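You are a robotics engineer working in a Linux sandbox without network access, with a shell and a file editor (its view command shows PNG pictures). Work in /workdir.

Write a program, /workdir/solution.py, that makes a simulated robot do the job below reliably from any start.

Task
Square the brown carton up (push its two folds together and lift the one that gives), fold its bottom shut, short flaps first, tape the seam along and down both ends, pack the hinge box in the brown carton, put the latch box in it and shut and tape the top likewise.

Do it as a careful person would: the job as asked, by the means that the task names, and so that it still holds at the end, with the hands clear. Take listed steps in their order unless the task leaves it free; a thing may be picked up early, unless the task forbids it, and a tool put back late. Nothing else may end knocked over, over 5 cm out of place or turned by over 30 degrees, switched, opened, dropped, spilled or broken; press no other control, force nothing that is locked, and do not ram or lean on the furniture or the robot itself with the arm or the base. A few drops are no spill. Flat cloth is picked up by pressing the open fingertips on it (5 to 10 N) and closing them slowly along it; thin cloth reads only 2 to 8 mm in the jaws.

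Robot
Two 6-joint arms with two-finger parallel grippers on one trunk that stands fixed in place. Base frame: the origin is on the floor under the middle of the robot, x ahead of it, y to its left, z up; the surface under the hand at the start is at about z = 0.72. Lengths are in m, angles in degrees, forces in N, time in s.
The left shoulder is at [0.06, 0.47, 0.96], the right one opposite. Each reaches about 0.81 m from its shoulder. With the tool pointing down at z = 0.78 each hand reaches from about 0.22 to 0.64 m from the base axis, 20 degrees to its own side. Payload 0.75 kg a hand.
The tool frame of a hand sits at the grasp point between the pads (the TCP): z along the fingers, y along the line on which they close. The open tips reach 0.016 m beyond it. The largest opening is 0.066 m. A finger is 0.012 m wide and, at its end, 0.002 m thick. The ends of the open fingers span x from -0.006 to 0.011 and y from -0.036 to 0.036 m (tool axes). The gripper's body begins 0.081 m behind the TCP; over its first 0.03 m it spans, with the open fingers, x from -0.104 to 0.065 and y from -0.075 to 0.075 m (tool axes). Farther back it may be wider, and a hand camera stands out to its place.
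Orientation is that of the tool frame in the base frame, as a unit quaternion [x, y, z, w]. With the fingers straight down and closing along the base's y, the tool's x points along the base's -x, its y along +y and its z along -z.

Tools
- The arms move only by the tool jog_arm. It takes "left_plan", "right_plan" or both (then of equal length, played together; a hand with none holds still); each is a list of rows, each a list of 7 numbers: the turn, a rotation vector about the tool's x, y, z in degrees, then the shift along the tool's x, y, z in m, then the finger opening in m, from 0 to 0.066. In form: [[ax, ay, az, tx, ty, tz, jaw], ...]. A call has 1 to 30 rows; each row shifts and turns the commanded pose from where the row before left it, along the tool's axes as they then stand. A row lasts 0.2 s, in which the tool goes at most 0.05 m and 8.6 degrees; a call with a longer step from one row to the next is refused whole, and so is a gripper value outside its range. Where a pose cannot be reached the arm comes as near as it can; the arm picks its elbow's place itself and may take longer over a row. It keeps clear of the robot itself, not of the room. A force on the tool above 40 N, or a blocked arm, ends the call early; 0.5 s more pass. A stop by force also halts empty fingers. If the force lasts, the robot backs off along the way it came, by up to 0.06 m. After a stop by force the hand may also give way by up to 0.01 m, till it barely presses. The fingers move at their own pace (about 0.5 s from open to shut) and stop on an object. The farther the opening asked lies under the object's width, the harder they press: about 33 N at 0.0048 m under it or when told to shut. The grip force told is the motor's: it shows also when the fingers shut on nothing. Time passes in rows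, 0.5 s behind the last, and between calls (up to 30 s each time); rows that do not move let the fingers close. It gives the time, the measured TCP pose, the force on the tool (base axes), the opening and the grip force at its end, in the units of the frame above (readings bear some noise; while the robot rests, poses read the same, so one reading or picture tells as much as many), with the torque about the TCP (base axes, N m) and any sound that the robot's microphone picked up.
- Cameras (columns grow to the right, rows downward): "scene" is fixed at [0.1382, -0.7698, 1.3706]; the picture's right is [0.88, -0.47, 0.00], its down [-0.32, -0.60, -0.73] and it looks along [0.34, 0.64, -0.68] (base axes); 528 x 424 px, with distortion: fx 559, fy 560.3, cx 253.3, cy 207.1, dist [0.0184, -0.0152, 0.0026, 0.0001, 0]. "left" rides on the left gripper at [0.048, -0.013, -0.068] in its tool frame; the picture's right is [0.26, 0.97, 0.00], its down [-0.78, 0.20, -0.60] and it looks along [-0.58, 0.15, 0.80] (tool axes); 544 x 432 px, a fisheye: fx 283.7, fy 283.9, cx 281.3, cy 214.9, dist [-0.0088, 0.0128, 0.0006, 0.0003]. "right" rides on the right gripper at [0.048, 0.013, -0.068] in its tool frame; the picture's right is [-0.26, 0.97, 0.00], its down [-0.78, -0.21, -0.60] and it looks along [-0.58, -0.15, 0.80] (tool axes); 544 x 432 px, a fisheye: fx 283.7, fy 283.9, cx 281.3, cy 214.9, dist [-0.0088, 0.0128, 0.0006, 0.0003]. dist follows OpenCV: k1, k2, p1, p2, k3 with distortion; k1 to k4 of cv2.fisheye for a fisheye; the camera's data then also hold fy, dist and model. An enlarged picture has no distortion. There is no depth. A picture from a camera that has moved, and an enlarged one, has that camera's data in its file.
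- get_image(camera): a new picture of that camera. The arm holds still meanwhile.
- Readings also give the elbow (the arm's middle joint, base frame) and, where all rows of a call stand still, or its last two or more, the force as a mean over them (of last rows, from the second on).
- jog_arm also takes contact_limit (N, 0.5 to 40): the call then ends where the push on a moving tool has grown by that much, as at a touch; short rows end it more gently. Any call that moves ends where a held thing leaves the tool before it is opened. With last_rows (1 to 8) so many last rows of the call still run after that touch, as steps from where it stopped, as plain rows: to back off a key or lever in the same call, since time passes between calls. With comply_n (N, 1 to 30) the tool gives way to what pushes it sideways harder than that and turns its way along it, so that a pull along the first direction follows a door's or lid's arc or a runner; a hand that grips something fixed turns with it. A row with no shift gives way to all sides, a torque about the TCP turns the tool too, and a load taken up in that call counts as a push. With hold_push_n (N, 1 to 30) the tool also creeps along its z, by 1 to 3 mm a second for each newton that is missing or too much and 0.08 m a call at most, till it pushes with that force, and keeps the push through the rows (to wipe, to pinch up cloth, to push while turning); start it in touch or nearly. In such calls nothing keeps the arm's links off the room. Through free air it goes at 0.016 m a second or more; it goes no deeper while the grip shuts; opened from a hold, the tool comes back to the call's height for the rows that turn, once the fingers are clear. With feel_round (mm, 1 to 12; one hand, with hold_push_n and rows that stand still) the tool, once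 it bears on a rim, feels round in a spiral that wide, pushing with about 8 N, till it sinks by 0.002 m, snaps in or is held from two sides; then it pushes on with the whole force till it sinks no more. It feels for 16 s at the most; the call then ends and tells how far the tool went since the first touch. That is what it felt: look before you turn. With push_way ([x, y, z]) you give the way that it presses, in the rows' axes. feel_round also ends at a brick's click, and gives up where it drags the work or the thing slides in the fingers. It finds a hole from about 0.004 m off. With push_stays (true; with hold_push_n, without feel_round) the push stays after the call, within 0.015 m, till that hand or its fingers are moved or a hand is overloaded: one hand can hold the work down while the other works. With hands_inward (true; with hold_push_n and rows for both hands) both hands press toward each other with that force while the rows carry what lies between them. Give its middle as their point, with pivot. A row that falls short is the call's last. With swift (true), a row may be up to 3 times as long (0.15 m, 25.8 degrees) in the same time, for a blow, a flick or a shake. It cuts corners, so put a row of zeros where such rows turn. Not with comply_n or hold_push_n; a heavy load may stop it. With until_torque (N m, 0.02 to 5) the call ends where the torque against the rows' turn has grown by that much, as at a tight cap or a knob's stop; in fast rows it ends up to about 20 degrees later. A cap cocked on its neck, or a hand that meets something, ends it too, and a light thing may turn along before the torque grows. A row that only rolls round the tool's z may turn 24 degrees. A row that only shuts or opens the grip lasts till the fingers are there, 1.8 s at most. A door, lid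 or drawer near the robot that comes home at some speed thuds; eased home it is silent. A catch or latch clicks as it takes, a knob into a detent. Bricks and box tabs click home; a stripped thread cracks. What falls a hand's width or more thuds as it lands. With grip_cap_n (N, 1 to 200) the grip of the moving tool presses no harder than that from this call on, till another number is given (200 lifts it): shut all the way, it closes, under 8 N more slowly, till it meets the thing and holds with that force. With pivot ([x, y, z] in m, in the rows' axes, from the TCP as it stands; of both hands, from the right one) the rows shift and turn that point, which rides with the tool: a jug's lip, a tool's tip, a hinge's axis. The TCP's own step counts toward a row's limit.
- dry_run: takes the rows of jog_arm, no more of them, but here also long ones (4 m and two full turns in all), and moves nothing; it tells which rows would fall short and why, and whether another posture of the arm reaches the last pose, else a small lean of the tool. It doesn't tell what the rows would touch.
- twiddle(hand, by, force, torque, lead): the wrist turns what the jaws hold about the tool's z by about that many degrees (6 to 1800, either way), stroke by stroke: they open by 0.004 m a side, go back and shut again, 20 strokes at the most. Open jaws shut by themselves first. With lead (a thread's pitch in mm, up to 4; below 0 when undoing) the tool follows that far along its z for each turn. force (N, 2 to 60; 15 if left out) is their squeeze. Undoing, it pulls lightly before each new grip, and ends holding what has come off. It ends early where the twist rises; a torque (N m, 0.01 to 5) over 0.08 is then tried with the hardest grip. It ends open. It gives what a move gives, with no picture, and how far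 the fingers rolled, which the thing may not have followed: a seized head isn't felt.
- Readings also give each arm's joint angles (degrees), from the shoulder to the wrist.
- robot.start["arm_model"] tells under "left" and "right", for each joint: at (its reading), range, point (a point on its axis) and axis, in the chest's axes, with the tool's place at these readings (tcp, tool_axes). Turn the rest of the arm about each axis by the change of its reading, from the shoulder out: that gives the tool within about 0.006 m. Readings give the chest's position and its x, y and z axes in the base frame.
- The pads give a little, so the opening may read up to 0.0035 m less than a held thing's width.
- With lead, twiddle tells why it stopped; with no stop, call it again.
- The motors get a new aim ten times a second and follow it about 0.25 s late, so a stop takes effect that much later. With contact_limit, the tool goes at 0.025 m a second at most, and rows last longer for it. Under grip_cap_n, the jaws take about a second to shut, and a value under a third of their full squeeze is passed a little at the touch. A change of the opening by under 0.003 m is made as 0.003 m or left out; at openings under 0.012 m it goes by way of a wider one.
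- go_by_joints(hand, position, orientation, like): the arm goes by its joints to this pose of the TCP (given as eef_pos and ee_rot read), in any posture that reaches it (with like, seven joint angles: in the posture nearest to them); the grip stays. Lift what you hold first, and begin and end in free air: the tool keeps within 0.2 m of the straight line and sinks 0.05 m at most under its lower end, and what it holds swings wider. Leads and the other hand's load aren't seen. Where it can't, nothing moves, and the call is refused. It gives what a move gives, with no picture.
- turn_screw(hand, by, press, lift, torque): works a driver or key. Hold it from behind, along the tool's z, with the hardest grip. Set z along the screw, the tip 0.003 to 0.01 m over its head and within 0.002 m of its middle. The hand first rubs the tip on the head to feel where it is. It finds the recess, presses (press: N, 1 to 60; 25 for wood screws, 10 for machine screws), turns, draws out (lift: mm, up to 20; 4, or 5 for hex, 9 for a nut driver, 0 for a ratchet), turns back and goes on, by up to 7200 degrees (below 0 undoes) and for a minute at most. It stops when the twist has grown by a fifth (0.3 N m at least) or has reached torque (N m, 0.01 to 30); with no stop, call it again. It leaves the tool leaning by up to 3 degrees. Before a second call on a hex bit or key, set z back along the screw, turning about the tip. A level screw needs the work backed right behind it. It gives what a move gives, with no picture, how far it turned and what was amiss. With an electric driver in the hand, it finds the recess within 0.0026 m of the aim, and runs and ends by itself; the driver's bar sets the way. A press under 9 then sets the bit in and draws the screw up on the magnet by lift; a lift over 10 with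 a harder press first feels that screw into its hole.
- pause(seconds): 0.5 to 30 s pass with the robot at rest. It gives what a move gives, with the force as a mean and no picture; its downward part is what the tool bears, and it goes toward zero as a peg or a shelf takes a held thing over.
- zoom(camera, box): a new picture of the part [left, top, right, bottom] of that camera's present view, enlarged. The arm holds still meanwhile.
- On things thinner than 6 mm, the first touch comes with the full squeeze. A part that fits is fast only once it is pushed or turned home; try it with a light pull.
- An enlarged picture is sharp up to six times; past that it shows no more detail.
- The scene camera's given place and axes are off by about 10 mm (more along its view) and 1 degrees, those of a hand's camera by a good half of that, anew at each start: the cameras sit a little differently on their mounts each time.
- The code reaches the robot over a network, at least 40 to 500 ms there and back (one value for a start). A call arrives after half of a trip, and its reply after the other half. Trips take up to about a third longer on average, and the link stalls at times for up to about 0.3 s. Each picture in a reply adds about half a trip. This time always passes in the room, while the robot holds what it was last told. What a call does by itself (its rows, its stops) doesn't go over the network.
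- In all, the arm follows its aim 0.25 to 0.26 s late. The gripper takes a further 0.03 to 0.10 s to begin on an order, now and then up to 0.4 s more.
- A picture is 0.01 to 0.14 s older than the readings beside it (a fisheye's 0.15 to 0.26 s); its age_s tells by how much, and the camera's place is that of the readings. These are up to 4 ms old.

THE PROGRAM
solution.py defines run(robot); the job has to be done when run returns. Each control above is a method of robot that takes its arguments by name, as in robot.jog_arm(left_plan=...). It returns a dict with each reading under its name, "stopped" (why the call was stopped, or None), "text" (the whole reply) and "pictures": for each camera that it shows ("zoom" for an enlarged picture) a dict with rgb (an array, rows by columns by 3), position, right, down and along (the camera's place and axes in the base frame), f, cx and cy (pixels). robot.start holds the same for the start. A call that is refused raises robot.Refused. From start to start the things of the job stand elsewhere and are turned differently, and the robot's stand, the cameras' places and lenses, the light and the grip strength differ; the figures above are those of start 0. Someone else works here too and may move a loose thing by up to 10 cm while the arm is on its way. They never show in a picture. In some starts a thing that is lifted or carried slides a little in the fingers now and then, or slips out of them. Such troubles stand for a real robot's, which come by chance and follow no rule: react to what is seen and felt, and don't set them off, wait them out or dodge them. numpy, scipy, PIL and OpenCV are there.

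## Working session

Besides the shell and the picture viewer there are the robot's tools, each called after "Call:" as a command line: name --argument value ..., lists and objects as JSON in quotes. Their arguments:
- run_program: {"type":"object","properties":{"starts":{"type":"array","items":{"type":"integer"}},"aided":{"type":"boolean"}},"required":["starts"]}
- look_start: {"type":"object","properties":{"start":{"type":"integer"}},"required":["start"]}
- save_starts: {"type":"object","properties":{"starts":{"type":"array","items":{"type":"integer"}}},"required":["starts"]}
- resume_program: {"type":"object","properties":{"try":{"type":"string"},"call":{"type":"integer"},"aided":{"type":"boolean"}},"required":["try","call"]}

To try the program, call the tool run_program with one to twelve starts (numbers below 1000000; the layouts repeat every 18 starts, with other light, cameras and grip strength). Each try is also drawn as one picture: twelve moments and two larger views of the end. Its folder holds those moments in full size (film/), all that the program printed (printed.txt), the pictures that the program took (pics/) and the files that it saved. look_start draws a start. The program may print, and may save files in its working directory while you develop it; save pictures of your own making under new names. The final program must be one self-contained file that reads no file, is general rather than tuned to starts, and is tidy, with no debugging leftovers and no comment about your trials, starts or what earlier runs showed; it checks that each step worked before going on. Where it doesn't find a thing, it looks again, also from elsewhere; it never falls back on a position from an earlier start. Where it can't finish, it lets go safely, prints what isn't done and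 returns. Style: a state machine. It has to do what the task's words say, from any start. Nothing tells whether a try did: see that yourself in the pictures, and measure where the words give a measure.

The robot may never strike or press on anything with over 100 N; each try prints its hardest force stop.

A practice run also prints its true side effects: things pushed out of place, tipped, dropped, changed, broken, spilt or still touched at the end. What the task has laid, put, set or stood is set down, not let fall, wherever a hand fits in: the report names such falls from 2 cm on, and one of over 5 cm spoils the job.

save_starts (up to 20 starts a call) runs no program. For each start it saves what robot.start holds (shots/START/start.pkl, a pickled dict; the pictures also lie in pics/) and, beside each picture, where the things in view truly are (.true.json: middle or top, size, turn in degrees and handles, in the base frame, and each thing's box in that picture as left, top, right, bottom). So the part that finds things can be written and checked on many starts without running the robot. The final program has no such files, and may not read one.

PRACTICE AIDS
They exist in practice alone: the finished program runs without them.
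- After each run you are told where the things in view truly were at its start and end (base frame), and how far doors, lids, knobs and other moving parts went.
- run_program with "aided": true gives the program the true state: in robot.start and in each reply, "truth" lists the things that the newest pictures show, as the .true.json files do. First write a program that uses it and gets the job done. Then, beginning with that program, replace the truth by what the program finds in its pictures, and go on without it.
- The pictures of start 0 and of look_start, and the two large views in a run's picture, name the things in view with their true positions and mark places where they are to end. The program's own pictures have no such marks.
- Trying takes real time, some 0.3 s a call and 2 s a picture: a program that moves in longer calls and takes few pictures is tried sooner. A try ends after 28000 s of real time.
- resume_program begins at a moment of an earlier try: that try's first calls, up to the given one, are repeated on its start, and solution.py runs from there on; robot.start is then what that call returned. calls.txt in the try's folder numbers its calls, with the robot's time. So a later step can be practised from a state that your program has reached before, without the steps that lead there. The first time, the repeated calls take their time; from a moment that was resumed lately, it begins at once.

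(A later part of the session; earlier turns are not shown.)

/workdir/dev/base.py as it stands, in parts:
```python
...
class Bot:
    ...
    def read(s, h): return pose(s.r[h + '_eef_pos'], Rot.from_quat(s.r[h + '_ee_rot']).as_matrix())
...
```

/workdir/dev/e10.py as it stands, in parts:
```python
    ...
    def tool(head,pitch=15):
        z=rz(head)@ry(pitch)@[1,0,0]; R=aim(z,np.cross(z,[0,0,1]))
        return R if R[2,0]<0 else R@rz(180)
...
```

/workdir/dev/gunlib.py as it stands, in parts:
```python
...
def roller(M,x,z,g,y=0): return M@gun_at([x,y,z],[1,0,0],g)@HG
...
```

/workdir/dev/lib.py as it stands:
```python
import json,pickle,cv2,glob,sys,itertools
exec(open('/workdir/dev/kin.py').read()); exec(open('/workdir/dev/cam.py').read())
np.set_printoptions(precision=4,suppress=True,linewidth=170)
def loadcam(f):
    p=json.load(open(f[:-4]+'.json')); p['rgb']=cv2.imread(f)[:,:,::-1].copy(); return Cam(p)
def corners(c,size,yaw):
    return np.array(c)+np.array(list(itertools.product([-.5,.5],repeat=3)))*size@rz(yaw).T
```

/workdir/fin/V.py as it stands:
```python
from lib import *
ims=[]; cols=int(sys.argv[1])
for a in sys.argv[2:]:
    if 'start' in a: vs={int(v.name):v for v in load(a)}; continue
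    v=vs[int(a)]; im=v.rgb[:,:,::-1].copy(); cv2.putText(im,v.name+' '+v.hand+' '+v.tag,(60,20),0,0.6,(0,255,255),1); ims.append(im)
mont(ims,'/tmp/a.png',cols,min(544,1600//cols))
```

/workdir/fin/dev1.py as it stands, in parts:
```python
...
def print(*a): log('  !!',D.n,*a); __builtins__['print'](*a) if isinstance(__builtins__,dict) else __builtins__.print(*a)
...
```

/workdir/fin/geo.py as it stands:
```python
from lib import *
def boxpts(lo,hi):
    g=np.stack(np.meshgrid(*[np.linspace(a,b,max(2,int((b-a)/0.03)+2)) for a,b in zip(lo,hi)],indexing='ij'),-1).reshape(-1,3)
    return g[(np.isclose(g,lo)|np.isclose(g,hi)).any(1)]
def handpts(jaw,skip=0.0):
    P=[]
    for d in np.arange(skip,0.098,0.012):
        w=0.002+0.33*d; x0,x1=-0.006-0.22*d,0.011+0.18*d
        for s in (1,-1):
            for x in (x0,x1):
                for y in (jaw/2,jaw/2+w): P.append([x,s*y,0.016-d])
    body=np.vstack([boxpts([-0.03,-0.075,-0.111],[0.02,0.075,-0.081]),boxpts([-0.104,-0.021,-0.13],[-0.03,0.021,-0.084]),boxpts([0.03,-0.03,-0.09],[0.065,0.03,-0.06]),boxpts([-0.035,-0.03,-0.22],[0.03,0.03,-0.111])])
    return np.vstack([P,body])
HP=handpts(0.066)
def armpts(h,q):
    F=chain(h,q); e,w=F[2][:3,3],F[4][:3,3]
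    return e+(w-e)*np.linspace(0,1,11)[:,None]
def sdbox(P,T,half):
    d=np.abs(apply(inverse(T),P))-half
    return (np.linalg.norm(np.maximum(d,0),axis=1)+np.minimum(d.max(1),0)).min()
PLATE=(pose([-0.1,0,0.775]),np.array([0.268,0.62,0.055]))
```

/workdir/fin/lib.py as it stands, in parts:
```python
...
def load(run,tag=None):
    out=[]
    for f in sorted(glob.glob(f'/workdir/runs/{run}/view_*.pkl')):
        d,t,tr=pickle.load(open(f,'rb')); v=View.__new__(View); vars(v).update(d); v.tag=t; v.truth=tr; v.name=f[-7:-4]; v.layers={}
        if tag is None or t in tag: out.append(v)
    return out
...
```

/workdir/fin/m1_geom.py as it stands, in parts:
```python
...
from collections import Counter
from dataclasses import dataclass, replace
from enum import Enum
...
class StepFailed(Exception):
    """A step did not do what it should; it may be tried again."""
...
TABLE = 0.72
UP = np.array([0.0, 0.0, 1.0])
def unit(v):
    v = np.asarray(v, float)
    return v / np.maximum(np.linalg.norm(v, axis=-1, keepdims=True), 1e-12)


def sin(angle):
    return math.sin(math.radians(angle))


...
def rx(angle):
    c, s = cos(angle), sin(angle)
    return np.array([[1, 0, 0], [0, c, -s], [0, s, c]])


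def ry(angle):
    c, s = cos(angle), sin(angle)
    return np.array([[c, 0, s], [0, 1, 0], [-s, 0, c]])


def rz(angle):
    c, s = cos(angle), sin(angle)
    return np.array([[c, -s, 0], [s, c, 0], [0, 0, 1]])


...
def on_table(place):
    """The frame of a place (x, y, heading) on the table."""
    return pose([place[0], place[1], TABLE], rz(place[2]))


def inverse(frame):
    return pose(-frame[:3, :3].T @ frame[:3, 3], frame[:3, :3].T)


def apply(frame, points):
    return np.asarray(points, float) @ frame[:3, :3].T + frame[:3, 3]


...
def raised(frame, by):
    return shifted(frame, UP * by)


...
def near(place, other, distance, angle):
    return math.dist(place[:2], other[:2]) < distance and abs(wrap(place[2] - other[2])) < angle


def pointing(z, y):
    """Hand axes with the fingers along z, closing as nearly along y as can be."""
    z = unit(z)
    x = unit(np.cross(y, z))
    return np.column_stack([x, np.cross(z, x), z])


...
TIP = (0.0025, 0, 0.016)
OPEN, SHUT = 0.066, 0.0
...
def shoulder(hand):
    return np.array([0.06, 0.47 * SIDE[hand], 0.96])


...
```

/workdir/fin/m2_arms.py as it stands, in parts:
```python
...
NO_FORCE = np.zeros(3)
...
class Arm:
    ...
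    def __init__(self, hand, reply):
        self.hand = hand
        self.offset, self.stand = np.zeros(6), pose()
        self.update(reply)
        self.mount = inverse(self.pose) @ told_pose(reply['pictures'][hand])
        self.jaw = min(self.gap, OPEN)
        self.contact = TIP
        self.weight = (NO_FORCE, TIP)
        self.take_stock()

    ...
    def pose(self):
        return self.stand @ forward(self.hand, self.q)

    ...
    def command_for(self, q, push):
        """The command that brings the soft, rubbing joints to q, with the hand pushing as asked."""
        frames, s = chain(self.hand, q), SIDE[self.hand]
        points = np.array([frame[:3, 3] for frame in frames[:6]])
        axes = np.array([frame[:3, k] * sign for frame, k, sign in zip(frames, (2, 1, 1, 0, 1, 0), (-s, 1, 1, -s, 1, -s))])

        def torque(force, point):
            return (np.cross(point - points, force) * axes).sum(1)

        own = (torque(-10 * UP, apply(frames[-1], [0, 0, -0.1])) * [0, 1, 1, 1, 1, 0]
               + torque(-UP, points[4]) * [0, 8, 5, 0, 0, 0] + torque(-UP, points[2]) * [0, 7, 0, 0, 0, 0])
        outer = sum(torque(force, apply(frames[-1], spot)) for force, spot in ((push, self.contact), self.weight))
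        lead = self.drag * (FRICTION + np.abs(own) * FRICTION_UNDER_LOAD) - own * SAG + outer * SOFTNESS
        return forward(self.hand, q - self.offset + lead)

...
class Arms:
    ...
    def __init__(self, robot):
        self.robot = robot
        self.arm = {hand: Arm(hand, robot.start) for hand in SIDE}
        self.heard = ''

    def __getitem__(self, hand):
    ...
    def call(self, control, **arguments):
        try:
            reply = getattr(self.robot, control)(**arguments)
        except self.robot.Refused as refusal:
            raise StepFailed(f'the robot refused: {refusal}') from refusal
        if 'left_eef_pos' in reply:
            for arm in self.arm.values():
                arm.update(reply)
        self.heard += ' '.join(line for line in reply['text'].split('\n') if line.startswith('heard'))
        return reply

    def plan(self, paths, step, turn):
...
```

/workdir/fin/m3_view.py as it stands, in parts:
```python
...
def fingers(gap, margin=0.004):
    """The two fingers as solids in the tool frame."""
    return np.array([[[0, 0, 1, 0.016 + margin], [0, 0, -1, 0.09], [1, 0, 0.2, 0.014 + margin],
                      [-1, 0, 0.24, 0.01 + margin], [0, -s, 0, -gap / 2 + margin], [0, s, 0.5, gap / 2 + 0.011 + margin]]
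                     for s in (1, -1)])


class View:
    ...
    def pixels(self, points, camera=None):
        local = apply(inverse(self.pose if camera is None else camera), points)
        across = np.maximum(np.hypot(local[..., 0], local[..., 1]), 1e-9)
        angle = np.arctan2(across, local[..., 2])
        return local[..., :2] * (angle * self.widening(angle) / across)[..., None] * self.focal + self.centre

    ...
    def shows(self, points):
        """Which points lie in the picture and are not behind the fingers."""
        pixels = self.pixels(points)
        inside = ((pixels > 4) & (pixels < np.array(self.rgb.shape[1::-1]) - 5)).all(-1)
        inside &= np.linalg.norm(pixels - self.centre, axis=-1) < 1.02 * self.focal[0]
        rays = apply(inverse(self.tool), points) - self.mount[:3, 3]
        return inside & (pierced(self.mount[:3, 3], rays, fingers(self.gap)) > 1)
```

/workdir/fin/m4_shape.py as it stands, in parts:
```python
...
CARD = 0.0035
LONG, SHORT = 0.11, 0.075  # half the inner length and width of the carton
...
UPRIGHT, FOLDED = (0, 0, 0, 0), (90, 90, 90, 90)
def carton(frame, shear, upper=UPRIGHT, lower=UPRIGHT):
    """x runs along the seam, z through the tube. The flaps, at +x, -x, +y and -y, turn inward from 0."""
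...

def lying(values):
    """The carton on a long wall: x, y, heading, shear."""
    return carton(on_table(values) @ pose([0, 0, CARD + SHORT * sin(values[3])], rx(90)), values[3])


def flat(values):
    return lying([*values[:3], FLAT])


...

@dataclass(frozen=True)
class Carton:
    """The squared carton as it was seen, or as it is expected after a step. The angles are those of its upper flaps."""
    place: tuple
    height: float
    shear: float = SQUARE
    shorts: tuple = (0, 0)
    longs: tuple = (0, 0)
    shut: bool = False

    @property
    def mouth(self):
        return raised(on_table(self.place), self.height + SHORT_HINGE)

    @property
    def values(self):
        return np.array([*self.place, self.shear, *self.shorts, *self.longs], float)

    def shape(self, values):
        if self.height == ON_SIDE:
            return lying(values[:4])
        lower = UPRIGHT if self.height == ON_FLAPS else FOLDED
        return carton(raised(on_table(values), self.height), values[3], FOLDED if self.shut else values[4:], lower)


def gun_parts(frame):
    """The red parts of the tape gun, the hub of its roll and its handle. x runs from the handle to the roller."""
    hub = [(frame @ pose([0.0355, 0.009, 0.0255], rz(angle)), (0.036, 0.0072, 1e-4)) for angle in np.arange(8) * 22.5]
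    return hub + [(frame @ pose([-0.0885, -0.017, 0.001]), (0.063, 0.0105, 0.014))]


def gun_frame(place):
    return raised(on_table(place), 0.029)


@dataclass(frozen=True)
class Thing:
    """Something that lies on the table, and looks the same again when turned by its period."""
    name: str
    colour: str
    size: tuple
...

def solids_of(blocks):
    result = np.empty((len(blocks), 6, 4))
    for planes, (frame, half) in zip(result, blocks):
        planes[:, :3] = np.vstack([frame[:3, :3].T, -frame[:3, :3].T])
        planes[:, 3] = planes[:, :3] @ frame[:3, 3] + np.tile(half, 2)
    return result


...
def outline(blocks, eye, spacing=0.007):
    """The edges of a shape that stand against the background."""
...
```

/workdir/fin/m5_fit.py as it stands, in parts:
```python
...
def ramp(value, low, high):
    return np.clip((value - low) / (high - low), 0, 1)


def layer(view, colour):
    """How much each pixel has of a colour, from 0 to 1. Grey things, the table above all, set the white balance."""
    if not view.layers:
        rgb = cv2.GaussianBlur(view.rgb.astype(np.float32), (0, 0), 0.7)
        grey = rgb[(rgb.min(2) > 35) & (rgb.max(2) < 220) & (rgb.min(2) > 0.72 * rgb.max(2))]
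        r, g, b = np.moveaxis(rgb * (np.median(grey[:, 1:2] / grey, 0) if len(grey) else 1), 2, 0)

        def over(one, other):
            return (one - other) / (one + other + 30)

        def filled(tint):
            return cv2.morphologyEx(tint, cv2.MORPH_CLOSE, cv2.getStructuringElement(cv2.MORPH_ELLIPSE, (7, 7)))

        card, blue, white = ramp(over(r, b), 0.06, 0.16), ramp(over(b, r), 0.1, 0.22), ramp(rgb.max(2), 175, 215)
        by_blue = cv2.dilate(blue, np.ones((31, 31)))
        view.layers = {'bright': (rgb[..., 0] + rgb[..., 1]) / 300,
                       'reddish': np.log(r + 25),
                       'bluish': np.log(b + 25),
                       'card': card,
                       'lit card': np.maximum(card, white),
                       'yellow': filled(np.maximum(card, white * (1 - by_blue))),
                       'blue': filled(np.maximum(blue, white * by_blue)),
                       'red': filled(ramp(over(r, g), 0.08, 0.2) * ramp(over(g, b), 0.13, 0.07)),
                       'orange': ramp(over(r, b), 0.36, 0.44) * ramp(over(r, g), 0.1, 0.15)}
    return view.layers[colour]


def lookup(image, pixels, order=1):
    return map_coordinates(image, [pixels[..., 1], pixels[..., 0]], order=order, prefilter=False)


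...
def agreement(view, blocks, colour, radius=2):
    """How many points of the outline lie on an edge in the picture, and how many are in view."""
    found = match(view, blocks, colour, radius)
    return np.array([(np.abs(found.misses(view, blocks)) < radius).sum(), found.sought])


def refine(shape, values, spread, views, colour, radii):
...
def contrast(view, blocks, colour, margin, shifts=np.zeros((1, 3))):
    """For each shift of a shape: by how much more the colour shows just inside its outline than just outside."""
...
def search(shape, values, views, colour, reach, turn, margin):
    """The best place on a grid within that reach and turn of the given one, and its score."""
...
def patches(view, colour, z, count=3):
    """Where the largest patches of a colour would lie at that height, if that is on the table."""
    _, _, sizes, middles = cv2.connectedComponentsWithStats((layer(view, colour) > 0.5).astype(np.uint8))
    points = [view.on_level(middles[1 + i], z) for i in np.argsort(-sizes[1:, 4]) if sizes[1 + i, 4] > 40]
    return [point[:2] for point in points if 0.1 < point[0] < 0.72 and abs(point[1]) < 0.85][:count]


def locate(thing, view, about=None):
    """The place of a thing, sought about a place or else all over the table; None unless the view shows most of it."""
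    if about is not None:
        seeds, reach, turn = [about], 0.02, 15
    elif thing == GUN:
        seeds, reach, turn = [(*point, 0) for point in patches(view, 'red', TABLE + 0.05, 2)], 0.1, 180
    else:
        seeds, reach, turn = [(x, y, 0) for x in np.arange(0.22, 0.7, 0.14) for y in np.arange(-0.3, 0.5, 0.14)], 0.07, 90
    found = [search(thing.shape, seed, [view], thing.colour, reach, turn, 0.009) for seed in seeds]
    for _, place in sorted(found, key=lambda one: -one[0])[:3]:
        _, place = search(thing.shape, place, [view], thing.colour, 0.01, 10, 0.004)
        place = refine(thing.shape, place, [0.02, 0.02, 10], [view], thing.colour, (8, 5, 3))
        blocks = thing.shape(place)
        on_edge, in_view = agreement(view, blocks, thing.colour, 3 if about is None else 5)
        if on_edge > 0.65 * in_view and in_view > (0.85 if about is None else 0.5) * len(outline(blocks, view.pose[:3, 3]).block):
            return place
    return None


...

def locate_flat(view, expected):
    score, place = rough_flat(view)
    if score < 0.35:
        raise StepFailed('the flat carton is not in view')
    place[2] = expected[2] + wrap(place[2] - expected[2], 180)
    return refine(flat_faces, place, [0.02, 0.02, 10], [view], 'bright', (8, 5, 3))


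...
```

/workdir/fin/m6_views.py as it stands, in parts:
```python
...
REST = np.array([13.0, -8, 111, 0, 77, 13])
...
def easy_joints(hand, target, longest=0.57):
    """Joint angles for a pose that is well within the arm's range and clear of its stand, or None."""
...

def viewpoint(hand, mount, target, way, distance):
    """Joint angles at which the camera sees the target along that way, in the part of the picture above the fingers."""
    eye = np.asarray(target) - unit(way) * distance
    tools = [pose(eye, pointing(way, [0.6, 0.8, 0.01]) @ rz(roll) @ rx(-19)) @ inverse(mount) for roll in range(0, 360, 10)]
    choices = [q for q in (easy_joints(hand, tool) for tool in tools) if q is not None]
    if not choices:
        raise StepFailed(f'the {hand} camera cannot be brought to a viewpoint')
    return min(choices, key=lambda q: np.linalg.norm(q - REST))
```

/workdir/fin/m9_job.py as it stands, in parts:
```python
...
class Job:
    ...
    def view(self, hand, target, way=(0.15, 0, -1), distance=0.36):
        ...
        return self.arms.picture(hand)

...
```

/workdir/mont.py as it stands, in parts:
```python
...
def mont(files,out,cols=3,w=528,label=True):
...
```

```bash
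cd /workdir/runs; sed -n '355,362p' 067_start1/calls.txt; grep -E '^(35[5-9]|36[0-2]) ' 067_start1/moves.txt | tr -s ' ' | cut -c1-120; sed -n '436,440p' 067_start4/calls.txt; grep -E 'held red' 067_start4/log.txt | tr -s ' ' | awk '{printf "%s %s%s %s %s t%s; ", $1,$6,$7,$8,$9,$(NF-2)}' | tail -c 900; ls 067_start4/pics | tail -5; cd ../fin; python3 V.py 3 067_start4 463 465 467; for d in ../runs/067_start[0-9]; do echo $d; grep -E 'held (hinge|latch)' $d/log.txt | tr -s ' ' | cut -c1-70| awk '{printf "%s %s %s%s%s%s t%s; ", $1,$3,$5,$6,$7,$8,$(NF-2)}'; echo; done
```

```text
355 748.2 s get_image
356 749.8 s jog_arm
357 750.8 s jog_arm
358 752.6 s jog_arm
359 754.5 s jog_arm
360 755.9 s jog_arm
361 758.2 s jog_arm
362 759.1 s jog_arm
356 take_gun:1259 r tip [ 0.389 -0.5731 0.8007] miss [ 1.2 -2. -0.1] F [ 1. -0. 4.] gap 0.0600
357 take_gun:1260 r tip [ 0.3894 -0.5705 0.7995] miss [ 1.7 0.7 -1.3] F [ 5. -6. -6.] gap 0.0600
358 take_gun:1261 r tip [ 0.41 -0.5701 0.7412] miss [ 2.4 -1.4 0.4] F [-5. 1. 8.] gap 0.0600
359 shut_on:1199 r tip [ 0.4114 -0.5702 0.7414] miss [ 3.8 -1.5 0.6] F [-3. 0. 5.] gap 0.0217
360 lift_gun:1281 r tip [ 0.4114 -0.5692 0.7626] miss [ 3.8 -0.6 1.8] F [ 6. -4. -17.] gap 0.0217
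361 lift_gun:1282 r tip [ 0.4113 -0.5684 0.8466] miss [0. 0. 0.] F [ 1. 2. -1.] gap 0.0000
362 recover:1600 l tip [ 0.2335 -0.0289 1.0074] miss [-1.7 -1.2 3.1] F [-0. 3. -1.] gap 0.0660 | r tip [ 0.4119 -0.5689 
436 980.5 s jog_arm
437 987.2 s jog_arm
438 988.1 s jog_arm
439 990.1 s jog_arm
440 991.0 s jog_arm
] t7; 379 [22.5 -18.1 32.3] t10; 380 [24.7 -17.7 31.5] t6; 381 [25.9 -18.6 29.2] t2; 382 [26.6 -18.2 28.9] t0; 409 [25.4 -18.2 27.3] t0; 410 [23.9 -17.8 28.5] t3; 411 [23.7 -17.5 29.7] t5; 412 [23.7 -17.5 29.7] t5; 413 [25.1 -17. 31.2] t95; 414 [25.1 -17. 31.2] t95; 415 [25.1 -17. 31.2] t95; 416 [24.4 -16.6 31.2] t95; 417 [25.3 -15.9 30.9] t95; 418 [25. -16.9 31.4] t95; 419 [24.6 -16.4 31.5] t95; 420 [24.5 -17.4 30.8] t94; 421 [24.9 -16.6 30.6] t96; 422 [24.8 -15.8 32.2] t96; 423 [24.1 -15.5 31.4] t96; 424 [24.5 -15.8 31.5] t97; 425 [24.3 -16. 31.7] t97; 426 [24. -16.1 31.6] t97; 427 [24. -16.3 31.6] t97; 428 [22.2 -16. 31.6] t98; 429 [21.9 -16.4 31.3] t97; 430 [22.3 -16.2 32. t95; 431 [22.1 -15.3 33.3] t94; 432 [22.9 -14.9 33.3] t94; 433 [22.2 -15.2 33. t96; 434 [23.4 -14. 34. t99; 435 [22.9 -14.8 34.1] t99; 436 [23.1 -14.4 34.1] t99; 437 [25.6 -18.5 28.9] t4; 438 [25.2 -17.4 29.7] t3; 539_right.png
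541_right.json
541_right.png
543_right.json
543_right.png
../runs/067_start1
35 latch [-2.6-1.912.2]tilt t0; 36 latch [-2.2-1.312.5]tilt t0; 37 latch [-2.3-2.712.4]tilt t0; 38 latch [-2.7-3.511.6]tilt t1; 53 hinge [-0.70.78.9]tilt t0; 54 hinge [-0.80.69.5]tilt t0; 55 hinge [-1.90.88.9]tilt t1; 56 hinge [-1.71.58.2]tilt t1; 282 hinge [15.-1.9.2]tilt t0; 283 hinge [14.1-0.59.5]tilt t1; 284 hinge [16.1-0.39.] t1; 285 hinge [16.1-0.39.] t1; 286 hinge [16.4-0.19.4]tilt t1; 287 hinge [15.60.68.8]tilt t1; 288 hinge [16.0.28.9]tilt t1; 305 latch [15.10.712.] t0; 306 latch [16.41.111.4]tilt t0; 307 latch [16.-0.212.6]tilt t1; 308 latch [16.-0.212.6]tilt t1; 309 latch [16.80.212.3]tilt t0; 310 hinge [31.84.362.7]tilt t0; 310 latch [15.90.113.1]tilt t0; 311 hinge [27.63.443.5]tilt t0; 311 latch [16.50.312.4]tilt t0; 
../runs/067_start2
35 latch [2.81.312.3] t0; 36 latch [2.90.812.9] t0; 37 latch [1.81.623.6] t1; 38 latch [1.82.123.2] t0; 77 hinge [0.-0.312.5] t0; 78 hinge [0.7-0.512.9] t1; 79 hinge [4.2-1.312.9] t1; 80 hinge [4.4-1.12.8] t1; 
../runs/067_start3
39 latch [6.50.912.1] t0; 40 latch [7.1.111.5] t0; 41 latch [6.31.811.4] t1; 42 latch [6.71.311.1] t1; 53 hinge [5.2-0.811.5] t0; 54 hinge [5.60.211.1] t1; 55 hinge [6.2-1.810.6] t1; 56 hinge [6.1-1.610.3] t0; 
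../runs/067_start4
33 hinge [2.9-0.112.1] t0; 34 hinge [2.80.312.2] t1; 35 hinge [2.9-0.313. t0; 36 hinge [2.4-1.12.8] t0; 47 latch [0.11.313.7] t0; 48 latch [0.70.613.4] t1; 49 latch [0.40.716.7] t1; 50 latch [0.30.917.2] t0; 
../runs/067_start5
41 latch [1.90.112.8] t0; 42 latch [1.40.612.9] t0; 43 latch [2.20.312.8] t0; 44 latch [2.10.212.6] t0; 71 hinge [1.90.12.1] t0; 72 hinge [1.90.312. t1; 73 hinge [1.80.311.4] t1; 74 hinge [1.20.712.2] t0; 
../runs/067_start6
39 hinge [0.5-0.910.1] t0; 40 hinge [1.5-0.410.6] t0; 41 hinge [1.6-1.49.8] t0; 42 hinge [1.6-0.89.8] t0; 
```

View /tmp/a.png

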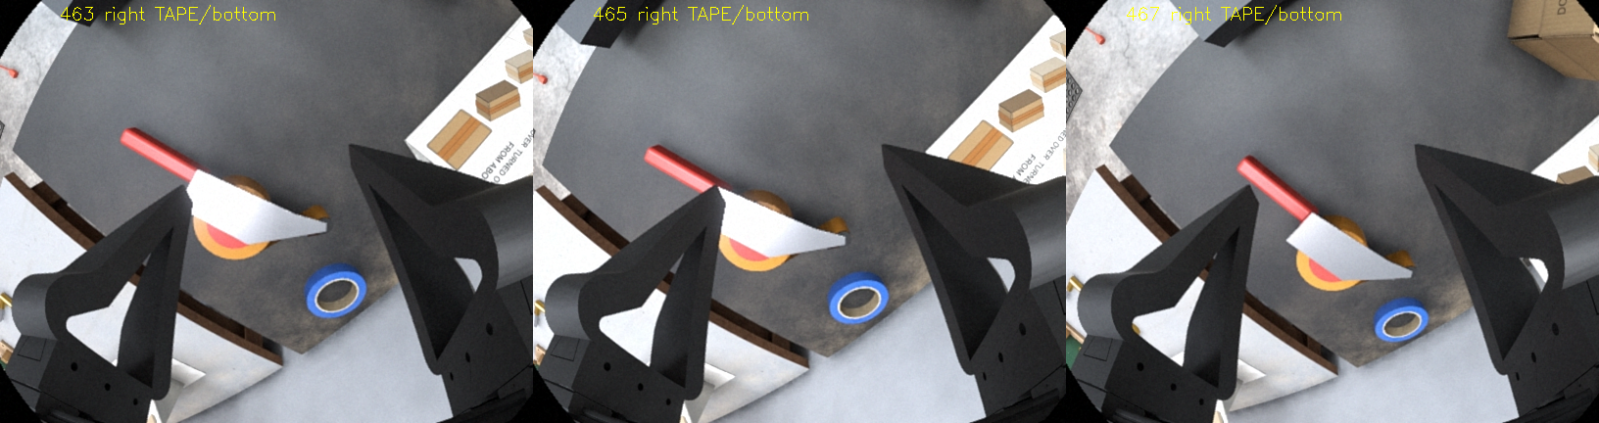

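```bash
cd /workdir/runs; for d in 067_start1 067_start3; do echo $d; grep ' run_tape' $d/moves.txt | head -19 | tail -16 | sed 's/run_tape:[0-9]*//; s/gap.*//' | tr -s ' ' | cut -c1-110; done; grep -E 'tints|carton x' 067_start3/log.txt | tail -12 | tr -s ' ' | cut -c1-120
```

```text
067_start1
208 r tip [ 0.5294 -0.3216 0.9591] miss [ 0.1 -1.6 -2.4] F [16. -2. -7.] 
209 r tip [ 0.5276 -0.3206 0.9586] miss [-1. -1.6 -2. ] F [18. -5. -5.] 
210 r tip [ 0.5264 -0.3193 0.984 ] miss [-1.7 -0.1 -3.8] F [ 4. -4. -12.] 
211 r tip [ 0.4823 -0.2687 1.0529] miss [ 0.6 -0.6 -0.2] F [13. 0. -0.] 
212 r tip [ 0.4806 -0.2678 1.0505] miss [-0. -0.4 -0.8] F [12. 2. 5.] 
213 r tip [ 0.4226 -0.201 1.0671] miss [ 1.1 -0. -1. ] F [10. 4. 8.] 
214 l tip [ 0.3339 -0.1114 0.9413] miss [ 0.2 -3.4 2.1] F [ 6. -15. -2.] 
216 l tip [ 0.3683 -0.0672 0.9259] miss [-0.5 -3.9 -3.2] F [-12. 11. -1.] 
217 l tip [ 0.3665 -0.0635 0.8903] miss [-2.4 -0.2 -5.8] F [ 6. -0. 21.] 
219 r tip [ 0.2487 -0.0026 1.0559] miss [ 7.7 -5.2 -1.7] F [ 1. -13. 1.] 
220 r tip [0.1989 0.0522 0.9993] miss [ 1.9 -1.1 -3.5] F [-1. 2. 1.] 
221 r tip [0.1998 0.0505 0.9931] miss [ 3.4 -3.3 -7.1] F [-5. 12. -2.] 
222 r tip [0.201 0.0495 0.972 ] miss [ 5.1 -4.5 -3.8] F [-4. 6. 2.] 
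223 r tip [0.1973 0.0528 0.9788] miss [ 3.8 -5. -6. ] F [ -1. -0. -10.] 
225 r tip [ 0.277 -0.0353 1.1575] miss [ 1.8 -1.7 -6.1] F [ -2. 2. -12.] 
226 l tip [ 0.388 -0.0123 0.9738] miss [-0.8 1. -2.3] F [-2. -0. -6.] 
067_start3
208 r tip [ 0.531 -0.3182 0.9588] miss [-0.6 -0. -2.6] F [14. -1. -7.] 
209 r tip [ 0.528 -0.3164 0.959 ] miss [-2.8 1. -1.5] F [17. -5. -6.] 
210 r tip [ 0.5273 -0.3148 0.9851] miss [-4.7 2. -1.7] F [ 5. -2. -11.] 
211 r tip [ 0.4833 -0.265 1.0523] miss [-1.2 0.6 -1. ] F [14. 1. -3.] 
212 r tip [ 0.4829 -0.2657 1.0502] miss [-0.6 -2.1 -1.6] F [11. 1. 4.] 
213 r tip [ 0.4231 -0.1985 1.0657] miss [-1.1 0.3 -2.4] F [9. 2. 7.] 
214 l tip [ 0.3372 -0.1037 0.9358] miss [ 1.4 2.5 -3.4] F [ 3. -8. -4.] 
216 l tip [ 0.3723 -0.0622 0.9279] miss [ 1.4 -0.8 -1.2] F [-12. 13. -1.] 
217 l tip [ 0.3703 -0.059 0.8904] miss [-0.7 2.4 -5.7] F [ 3. -1. 20.] 
219 r tip [ 0.2466 -0.0001 1.0545] miss [ 3.1 -3.9 -3.4] F [ 1. -12. 1.] 
220 r tip [0.1985 0.0529 0.9997] miss [-0.3 -1.6 -3.3] F [-1. 1. 0.] 
221 r tip [0.2001 0.0506 0.9941] miss [ 2.2 -5.1 -5.6] F [-4. 9. -1.] 
222 r tip [0.2014 0.0506 0.9734] miss [ 4.4 -5.4 -1.6] F [-4. 3. 0.] 
223 r tip [0.1972 0.0562 0.978 ] miss [ 2. -2.2 -7.2] F [ -0. 3. -10.] 
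225 r tip [ 0.2741 -0.0337 1.1564] miss [-2.3 -1.1 -7.3] F [ -0. 3. -10.] 
226 l tip [ 0.3917 -0.0103 0.9783] miss [0.8 1.1 2.2] F [ 0. -1. -5.] 
237 carton x 0.3561 y -0.1258 h 132.2 z 0.121 sh 90.0 S 87 86 L 52 52 q 0.95 err -0.5 0.8 h -0.9 sh -0 F 0 0 0 0
 tints [ 0.35 -0. 0.57]
284 carton x 0.3609 y -0.1250 h 132.5 z 0.121 sh 90.4 S 87 86 L 52 52 q 0.96 err -1.0 1.3 h -0.9 sh 0 F 0 0 0 0
 tints [0.34 0.01 0.55]
331 carton x 0.3106 y -0.0704 h 135.0 z 0.121 sh 90.7 S 87 86 L 52 52 q 0.93 err 0.0 0.9 h -0.4 sh 0 F 0 0 0 0
334 carton x 0.3102 y -0.0702 h 134.8 z 0.121 sh 90.7 S 87 86 L 52 52 q 0.91 0.91 0.91 err -0.3 1.2 h -0.6 sh 0 F 0 0 0 
346 carton x 0.3547 y -0.1290 h 132.9 z 0.121 sh 90.5 S 87 86 L 52 52 q 0.94 err -1.0 1.0 h -0.7 sh 0 F 0 0 0 0
 tints [0.35 0.02 0.53]
393 carton x 0.3584 y -0.1303 h 133.5 z 0.121 sh 90.7 S 87 86 L 52 52 q 0.95 err -0.8 1.1 h -0.6 sh 0 F 0 0 0 0
 tints [0.35 0. 0.56]
440 carton x 0.3591 y -0.1275 h 134.5 z 0.121 sh 90.6 S 87 86 L 52 52 q 0.96 err -0.6 0.3 h -0.6 sh 0 F 0 0 0 0
 tints [0.34 0. 0.52]
```

```bash
cd /workdir/fin; export OMP_NUM_THREADS=1 OPENBLAS_NUM_THREADS=1; python3 - <<'EOF'
from lib import *
ims=[]
for run in ('067_start1','065_start0','064_start0','063_start0'):
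    vs=[v for v in load(run) if v.tag.startswith('PACK') and v.hand=='left']
    print(run,[(v.name,round(v.gap,3)) for v in vs])
    for v in vs:
        if 0.058<v.gap<0.064:
            ims.append(v.rgb[:,:,::-1].copy())
            rgb=cv2.GaussianBlur(v.rgb.astype(np.float32),(0,0),0.7); grey = rgb[(rgb.min(2) > 35) & (rgb.max(2) < 220) & (rgb.min(2) > 0.72 * rgb.max(2))]
            r, g, b = np.moveaxis(rgb * (np.median(grey[:, 1:2] / grey, 0)), 2, 0)
            y=(g-b)/(g+b+30)-(r-g)/(r+g+30)
            ims.append(cv2.applyColorMap((np.clip(y/0.5,0,1)*255).astype(np.uint8),cv2.COLORMAP_JET))
mont(ims[:8],'/tmp/a.png',4,400)
EOF
```

```text
067_start1 [('275', 0.066), ('277', 0.066), ('285', 0.048), ('291', 0.061), ('293', 0.066), ('298', 0.066), ('300', 0.066), ('308', 0.044), ('314', 0.062)]
065_start0 []
064_start0 []
063_start0 [('306', 0.066), ('308', 0.066), ('316', 0.048), ('322', 0.062), ('324', 0.066), ('329', 0.066), ('331', 0.066)]
```

View /tmp/a.png

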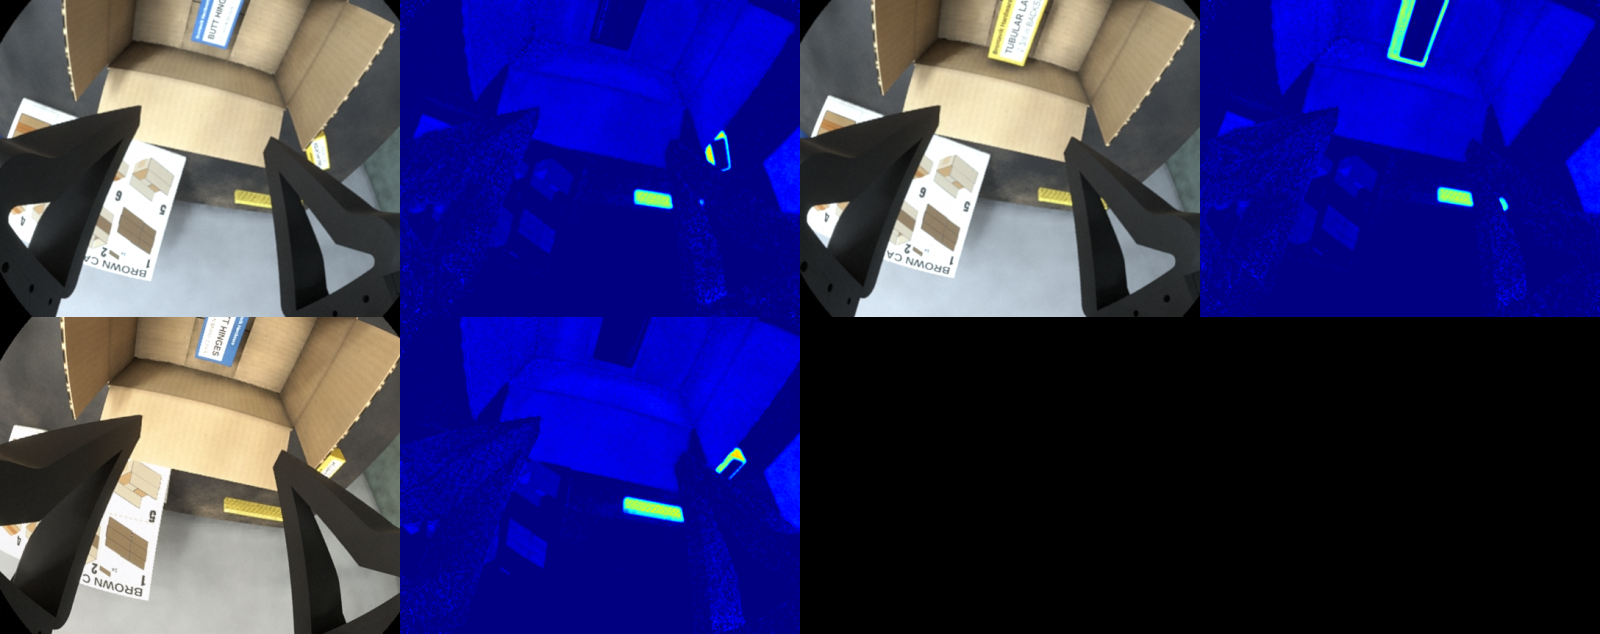

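```bash
cd /workdir/runs; for d in 067_start1 067_start5; do grep ' drag_flat' $d/moves.txt | head -6 | tail -5| sed 's/drag_flat:[0-9]*//; s/gap.*//' | tr -s ' ' | cut -c1-110; done; cat /workdir/fin/sim.py; python3 - <<'EOF'
import glob,re,numpy as np
rows=[]
for f in glob.glob('/workdir/runs/06[5-7]_start*/moves.txt'):
    for l in open(f):
        for m in re.finditer(r'([lr]) tip \[[^\]]*\] miss \[[^\]]*\] F \[([^\]]*)\]',l):
            rows.append((np.linalg.norm([float(x) for x in m.group(2).split()]),l.split()[1].split(':')[0],m.group(1)))
best={}
for F,n,h in rows: best[n,h]=max(best.get((n,h),0),F)
print(sorted([(round(v),*k) for k,v in best.items()],reverse=True)[:16])
EOF
```

```text
66 r tip [ 0.4493 -0.224 0.7469] miss [ 0.4 -1.1 2.1] F [4. 1. 4.] 
67 r tip [ 0.4468 -0.2256 0.7324] miss [-2.1 -2.8 -0.4] F [-13. -8. 21.] 
68 r tip [ 0.4229 -0.0587 0.7331] miss [12.9 -8.7 0.3] F [ -6. -16. 16.] 
69 l tip [0.3596 0.4002 0.9825] miss [0.1 0.1 1.5] F [ 7. -2. 2.] 
70 r tip [ 0.414 -0.053 0.8508] miss [ 4. -3. -2.1] F [-1. -1. -5.] 
84 r tip [ 0.3665 -0.2301 0.7454] miss [-0.3 0.5 0.6] F [2. 0. 5.] 
85 r tip [ 0.3641 -0.2321 0.7323] miss [-2.7 -1.5 -0.5] F [-4. -2. 22.] 
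86 r tip [ 0.416 -0.0566 0.7328] miss [ 6. -6.6 -0. ] F [ -9. -16. 19.] 
87 l tip [0.3614 0.404 0.9749] miss [ 1.7 2.4 -2.8] F [-4. 2. -2.] 
88 r tip [ 0.4126 -0.0504 0.8497] miss [ 2.6 -0.4 -3.1] F [ 1. 0. -6.] 
# kinematic check of the skills: reach, limits, clearance
import pickle,sys,glob,inspect
src=''.join(open(m).read() for m in sorted(glob.glob('/workdir/fin/m[0-9]_*.py'))); exec(compile(src,'sol','exec'))
exec(open('/workdir/fin/geo.py').read().replace('from lib import *',''))
np.set_printoptions(precision=3,suppress=True,linewidth=170)
class Fake:
    class Refused(Exception): pass
    start=pickle.load(open('/workdir/shots/0/start.pkl','rb'))
REC=[]
def call(self,control,**kw): return {'stopped':None}
Arms.call=call; Arms.picture=lambda s,h: None
_row=Arm.row
def row(self,q,push):
    r=_row(self,q,push); self.reading=q.copy()
    fr=[f for f in inspect.stack(0)[1:7] if f.function not in ('swing','settle','move','sweep_flaps','roll','withdraw','<listcomp>')][0]
    REC.append((fr.function+':%d'%fr.lineno,self.hand,q.copy(),self.jaw,any(f.function=='swing' for f in inspect.stack(0)[1:5]))); return r
Arm.row=row
confirm=lambda *a: None; check_grip=lambda *a: None; locate=lambda t,v,about=None: about
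def report(name,obst=(),swings=()):
    o=name
    for h in SIDE:
        R=[r for r in REC if r[1]==h]
        if not R: continue
        d=[np.linalg.norm(stretch(h,forward(h,r[2]))) for r in R]; m=[np.minimum(r[2]-LIMITS[:,0],LIMITS[:,1]-r[2]).min() for r in R]; q5=[r[2][4] for r in R]
        P=[apply(forward(h,r[2]),handpts(r[3])) for r in R]
        c=[min(sdbox(p,*b) for b in (PLATE,*obst)) for p in P]
        sw=[(min(sdbox(p,*b) for b in swings),r[0]) for p,r in zip(P,R) if r[4] and swings] or [(9,'')]
        o+='\n    %s reach %.3f %s | limit %.0f %s | q5 %.0f | clear %.3f %s | swing %.3f %s'%(h[0],max(d),R[np.argmax(d)][0],min(m),R[np.argmin(m)][0],min(q5),min(c),R[np.argmin(c)][0],*min(sw))
    print(o); REC.clear()
LEAF=(pose([0.72,-0.2,0.72],ry(20)),np.array([0.13,0.35,0.28]))
OB=[LEAF,(gun_frame(GUN_PLACE),np.array([0.154,0.063,0.029]))]
BX=[(raised(on_table((0.3,0.33,0)),0.017),np.array([0.058,0.025,0.017])),(raised(on_table((0.54,0.3,0)),0.017),np.array([0.06,0.06,0.017]))]
def trial(name,c,f,ob=OB+BX,after=None):
    job=Job(Fake()); a=job.arms; job.carton=c; globals()['locate_carton']=lambda v,e:e
    for arm in a.arm.values(): arm.reading=REST.copy(); arm.take_stock()
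    try:
        job.look(); REC.clear(); f(a,c); report(name,ob,c.shape(c.values)); job.carton=after or c; job.look(); report('  look',ob,job.carton.shape(job.carton.values))
    except StepFailed as e: print(name,'FAILED',e,REC[-1][:3] if REC else ''); REC.clear()
if __name__=='__main__':
    d=np.array(eval(sys.argv[1])); F,T=tuple(FOLD_PLACE+d),tuple(TAPE_PLACE+d*0.6)
    L=Carton(tuple(np.array((0.41,0.045,90))+d),ON_SIDE)
    trial('square',L,lambda a,c: (setattr(a,'x',0)),after=L)
    trial('stand',L,lambda a,c: turn_over(a,c.place,FOLD_PLACE,(-90,0),(-0.017,0),(-ON_FLAPS,ON_FLAPS)),after=Carton(FOLD_PLACE,ON_FLAPS))
    for H,sp in ((ON_FLAPS,50),(ON_BOTTOM,72)):
        C=Carton(F,H,longs=(24-sp,24-sp)); S=replace(C,shorts=(86,86)); K=replace(S,longs=(53,53))
        trial('spread',Carton(F,H),lambda a,c: spread_longs(a,c.mouth,sp),after=C)
        trial('shorts',C,lambda a,c: fold_shorts(a,c.mouth),after=S)
        trial('longs',S,lambda a,c: fold_longs(a,c.mouth,c.longs),after=K)
        trial('shove',K,lambda a,c: shove(a,c.mouth,TAPE_PLACE),after=replace(K,place=T))
        trial('tape',replace(K,place=T),lambda a,c: (a.swing({'right':[REST]}),lift_gun(a,GUN_PLACE),run_tape(a,c.mouth),lay_gun(a,GUN_PLACE),a.swing({'right':[REST]})),ob=[LEAF]+BX)
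    trial('flip',Carton(F,ON_FLAPS,shorts=(90,90),longs=(90,90)),lambda a,c: turn_over(a,c.place,FOLD_PLACE,(0,-180),(0,-0.0145),(-ON_FLAPS,ON_BOTTOM+CARD/2)),after=Carton(FOLD_PLACE,ON_BOTTOM))
    for p in ((0.3,0.33,0),(0.54,0.3,0),(0.54,0.3,45),(0.54,0.3,90),(0.54,0.3,135)):
        trial('pack %s'%(p,),C,lambda a,c: (a.swing({h:[REST] for h in SIDE}),pack_box(a,HINGE_BOX,p,on_table(c.place)@pose([0,-0.005,CARD],rz(-90)))),ob=OB)
[(36, 'square', 'r'), (36, 'square', 'l'), (30, 'fold_longs', 'r'), (29, 'drag_flat', 'r'), (25, 'tour', 'r'), (25, 'tour', 'l'), (25, 'run_tape', 'r'), (25, 'run_tape', 'l'), (25, 'fold_longs', 'l'), (25, 'clamp', 'l'), (23, 'clamp', 'r'), (21, 'view', 'l'), (21, 'spread_longs', 'l'), (20, 'pack_box', 'l'), (19, 'lift_gun', 'r'), (18, 'park_box', 'l')]
```

```bash
cd /workdir/fin; mkdir -p old; cp m[0-9]_*.py dev1.py old/; python3 - <<'EOF'
import re
def sub(f,a,b,cnt=1):
    s=open(f).read(); assert a in s,(f,a); open(f,'w').write(s.replace(a,b,cnt))
def between(f,a,b,new):
    s=open(f).read(); i=s.index(a); j=s.index(b,i) if b else len(s); open(f,'w').write(s[:i]+new+s[j:])
sub('m1_geom.py','from dataclasses import dataclass, replace','from dataclasses import dataclass, field, replace')
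# arms
sub('m2_arms.py',"        self.weight = (NO_FORCE, TIP)\n","        self.load = None\n")
sub('m2_arms.py',"        outer = sum(torque(force, apply(frames[-1], spot)) for force, spot in ((push, self.contact), self.weight))\n",
"""        outer = torque(push, apply(frames[-1], self.contact))
        if self.load:
            outer += torque(self.load.weight * UP, apply(frames[-1] @ inverse(self.load.grip), self.load.thing.middle))
""")
sub('m2_arms.py',"        self.heard = ''\n","")
sub('m2_arms.py',"        self.heard += ' '.join(line for line in reply['text'].split('\\n') if line.startswith('heard'))\n","")
# shapes
between('m4_shape.py','def lying(values):','def flat(values):','''def lying(values, far_flaps=UPRIGHT):
    """The carton on a long wall: x, y, heading, shear."""
    return carton(on_table(values) @ pose([0, 0, CARD + SHORT * sin(values[3])], rx(90)), values[3], lower=far_flaps)


''')
sub('m4_shape.py',"            return lying(values[:4])\n","            return lying(values[:4], FOLDED if self.shut else UPRIGHT)\n")
sub('m4_shape.py','"""The squared carton as it was seen,','"""The carton as it was seen,')
between('m4_shape.py','def gun_parts(frame):','def solids_of','''@dataclass(frozen=True)
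class Thing:
    """A loose thing, and how it lies on the table. Things of the same name are equal."""
    name: str
    colour: str = field(compare=False)
    size: tuple = field(default=None, compare=False)
    place: tuple = field(default=None, compare=False)
    tipped: bool = field(default=False, compare=False)

    def frame(self, place=None):
        return raised(on_table(self.place if place is None else place), self.height / 2)

    def shape(self, place=None):
        return self.parts(self.frame(place))


class Box(Thing):
    """x runs along it. Tipped, it lies on a narrow side."""
    hand, opening, weight, middle = 'left', OPEN, 0, (0, 0, 0)

    @property
    def width(self):
        return self.size[2 if self.tipped else 1]

    @property
    def height(self):
        return self.size[1 if self.tipped else 2]

    def parts(self, frame):
        return [(frame, np.array([self.size[0], self.width, self.height]) / 2)]


class Gun(Thing):
    """x runs from the handle to the roller. Tipped, it lies on its roll with the side plate up."""
    hand, opening, weight, middle = 'right', 0.06, 4.5, (0.02, 0, 0)
    width, height = 0.022, 0.058

    def parts(self, frame):
        """What shows red: the hub of the roll, or the part of it beside the plate, and the handle."""
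        if self.tipped:
            return [(frame @ pose([0.0355, -0.033, 0.02]), (0.02, 0.009, 1e-4)),
                    (frame @ pose([-0.0885, 0.017, 0.003]), (0.063, 0.0105, 0.014))]
        hub = [(frame @ pose([0.0355, 0.009, 0.0255], rz(angle)), (0.036, 0.0072, 1e-4)) for angle in np.arange(8) * 22.5]
        return hub + [(frame @ pose([-0.0885, -0.017, 0.001]), (0.063, 0.0105, 0.014))]


HINGE_BOX, LATCH_BOX = BOXES = Box('hinge box', 'blue', (0.09, 0.048, 0.028)), Box('latch box', 'yellow', (0.115, 0.045, 0.034))
GUN = Gun('tape gun', 'red')


''')
# fitting
sub('m5_fit.py',"""                       'orange': ramp(over(r, b), 0.36, 0.44) * ramp(over(r, g), 0.1, 0.15)}""",
"""                       'pure yellow': ramp(over(g, b) - over(r, g), 0.13, 0.2),
                       'pure blue': blue}""")
between('m5_fit.py','def locate(thing, view, about=None):','def locate_flat','''def settled(thing, view, place, radius):
    """The thing fitted near a place; the share of its outline that is in view, and the share of that on an edge."""
    _, place = search(thing.shape, place, [view], thing.colour, 0.01, 10, 0.004)
    thing = replace(thing, place=tuple(refine(thing.shape, place, [0.02, 0.02, 10], [view], thing.colour, (8, 5, 3))))
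    on_edge, in_view = agreement(view, thing.shape(), thing.colour, radius)
    return thing, in_view / len(outline(thing.shape(), view.pose[:3, 3]).block), on_edge / max(in_view, 1)


def locate(thing, view):
    """The thing as it lies anywhere on the table; None unless the view shows most of it."""
    if thing == GUN:
        seeds, reach, turn = [(*point, 0) for point in patches(view, 'red', TABLE + 0.04, 2)], 0.1, 180
    else:
        seeds, reach, turn = [(x, y, 0) for x in np.arange(0.22, 0.7, 0.14) for y in np.arange(-0.3, 0.5, 0.14)], 0.07, 90
    best, found = 0.65, None
    for stance, doubt in ((replace(thing, tipped=False), 0), (replace(thing, tipped=True), 0.12)):
        rough = [search(stance.shape, seed, [view], thing.colour, reach, turn, 0.009) for seed in seeds]
        for score, place in sorted(rough, key=lambda one: -one[0])[:3]:
            if score > 0.2 and best < 0.85:
                fitted, in_view, on_edge = settled(stance, view, place, 3)
                if in_view > 0.85 and on_edge - doubt > best:
                    best, found = on_edge - doubt, fitted
        if best >= 0.85:
            break
    return found


def locate_again(thing, view, reach):
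    """The thing seen from close by; it must still lie within that reach of its place."""
    _, place = search(thing.shape, thing.place, [view], thing.colour, reach, 12, 0.009)
    fitted, in_view, on_edge = settled(thing, view, place, 5)
    if in_view < 0.4 or on_edge < 0.6 or not near(fitted.place, thing.place, reach + 0.003, 15):
        raise StepFailed(f'the {thing.name} is not where it was')
    return fitted


def locate_held(thing, view, grip):
    """The hand's pose in the frame of the thing that it holds, which may have slid or turned between the pads."""
    def shape(values):
        return thing.parts(view.tool @ pose([values[0], 0, values[1]], ry(values[2])) @ inverse(grip))

    slides = np.array([(x, 0, z) for x in np.linspace(-0.018, 0.018, 13) for z in np.linspace(-0.009, 0.018, 10)])
    turns = np.arange(-21, 22, 3)
    scores = np.array([contrast(view, shape([0, 0, turn]), thing.colour, 0.003, slides @ view.tool[:3, :3].T) for turn in turns])
    scores -= 0.002 * np.abs(turns)[:, None] + 3 * np.linalg.norm(slides, axis=1)
    turn, slide = np.unravel_index(scores.argmax(), scores.shape)
    values = refine(shape, [*slides[slide, ::2], turns[turn]], [0.01, 0.01, 5], [view], thing.colour, (16, 10, 6))
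    on_edge, in_view = agreement(view, shape(values), thing.colour, 7)
    if on_edge <= 0.5 * in_view:
        raise StepFailed(f'the {thing.name} does not sit in the jaws as it should')
    return grip @ inverse(pose([values[0], 0, values[1]], ry(values[2])))


def shows_inside(view, mouth, box):
    """Whether a box's colour shows over some square centimetres within the mouth of the carton."""
    points = apply(mouth, [(x, y, -0.02) for x in np.arange(-0.104, 0.105, 0.002) for y in np.arange(-0.07, 0.071, 0.002)])
    return lookup(layer(view, f'pure {box.colour}'), view.pixels(points[view.shows(points)])).sum() * 0.002 ** 2 > 2e-4


''')
between('m6_views.py','def viewpoint(',None,'''def viewpoint(hand, mount, target, way, distance):
    """Joint angles at which the camera sees the target about that way, in the part of the picture above the fingers."""
    outward = unit((np.asarray(target) - shoulder(hand)) * [1, 1, 0])
    for slant in (0, 0.2, -0.2, 0.4, -0.4, 0.7):
        sight = unit(unit(way) + slant * outward)
        tools = [pose(target - sight * distance, pointing(sight, [0.6, 0.8, 0.01]) @ rz(roll) @ rx(-19)) @ inverse(mount)
                 for roll in range(0, 360, 10)]
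        choices = [q for q in (easy_joints(hand, tool) for tool in tools) if q is not None]
        if choices:
            return min(choices, key=lambda q: np.linalg.norm(q - REST))
    raise StepFailed(f'the {hand} camera cannot be brought to a viewpoint')


''')
EOF
grep -n "gun_frame\|gun_parts\|confirm\|\.weight" m[0-9]_*.py | cut -c1-120
```

```text
m2_arms.py:66:            outer += torque(self.load.weight * UP, apply(frames[-1] @ inverse(self.load.grip), self.load.t
m8_skills.py:30:    confirm(arms.picture('right'), flat_faces(start), 'card', 'flat carton')
m8_skills.py:217:    return [gun_frame(place) @ shifted(grip, by) for by in ([-0.02, 0, 0.16], [-0.02, 0, 0.06], [-0.012
m8_skills.py:223:    confirm(arms.picture('right'), GUN.shape(place), GUN.colour, GUN.name)
m8_skills.py:237:    first, last = (gun_frame(place) @ SLIDING_GRIP for place in (start, end))
m8_skills.py:244:    arms['right'].weight = (GUN_WEIGHT * UP, apply(inverse(TAPING_GRIP), [0.02, 0, 0]))
m8_skills.py:245:    lying_there = gun_frame(place) @ TAPING_GRIP
m8_skills.py:253:    lying_there = gun_frame(place) @ TAPING_GRIP
m8_skills.py:257:    arms['right'].weight = (NO_FORCE, TIP)
m9_job.py:279:            arms[hand].weight = (NO_FORCE, TIP)
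```

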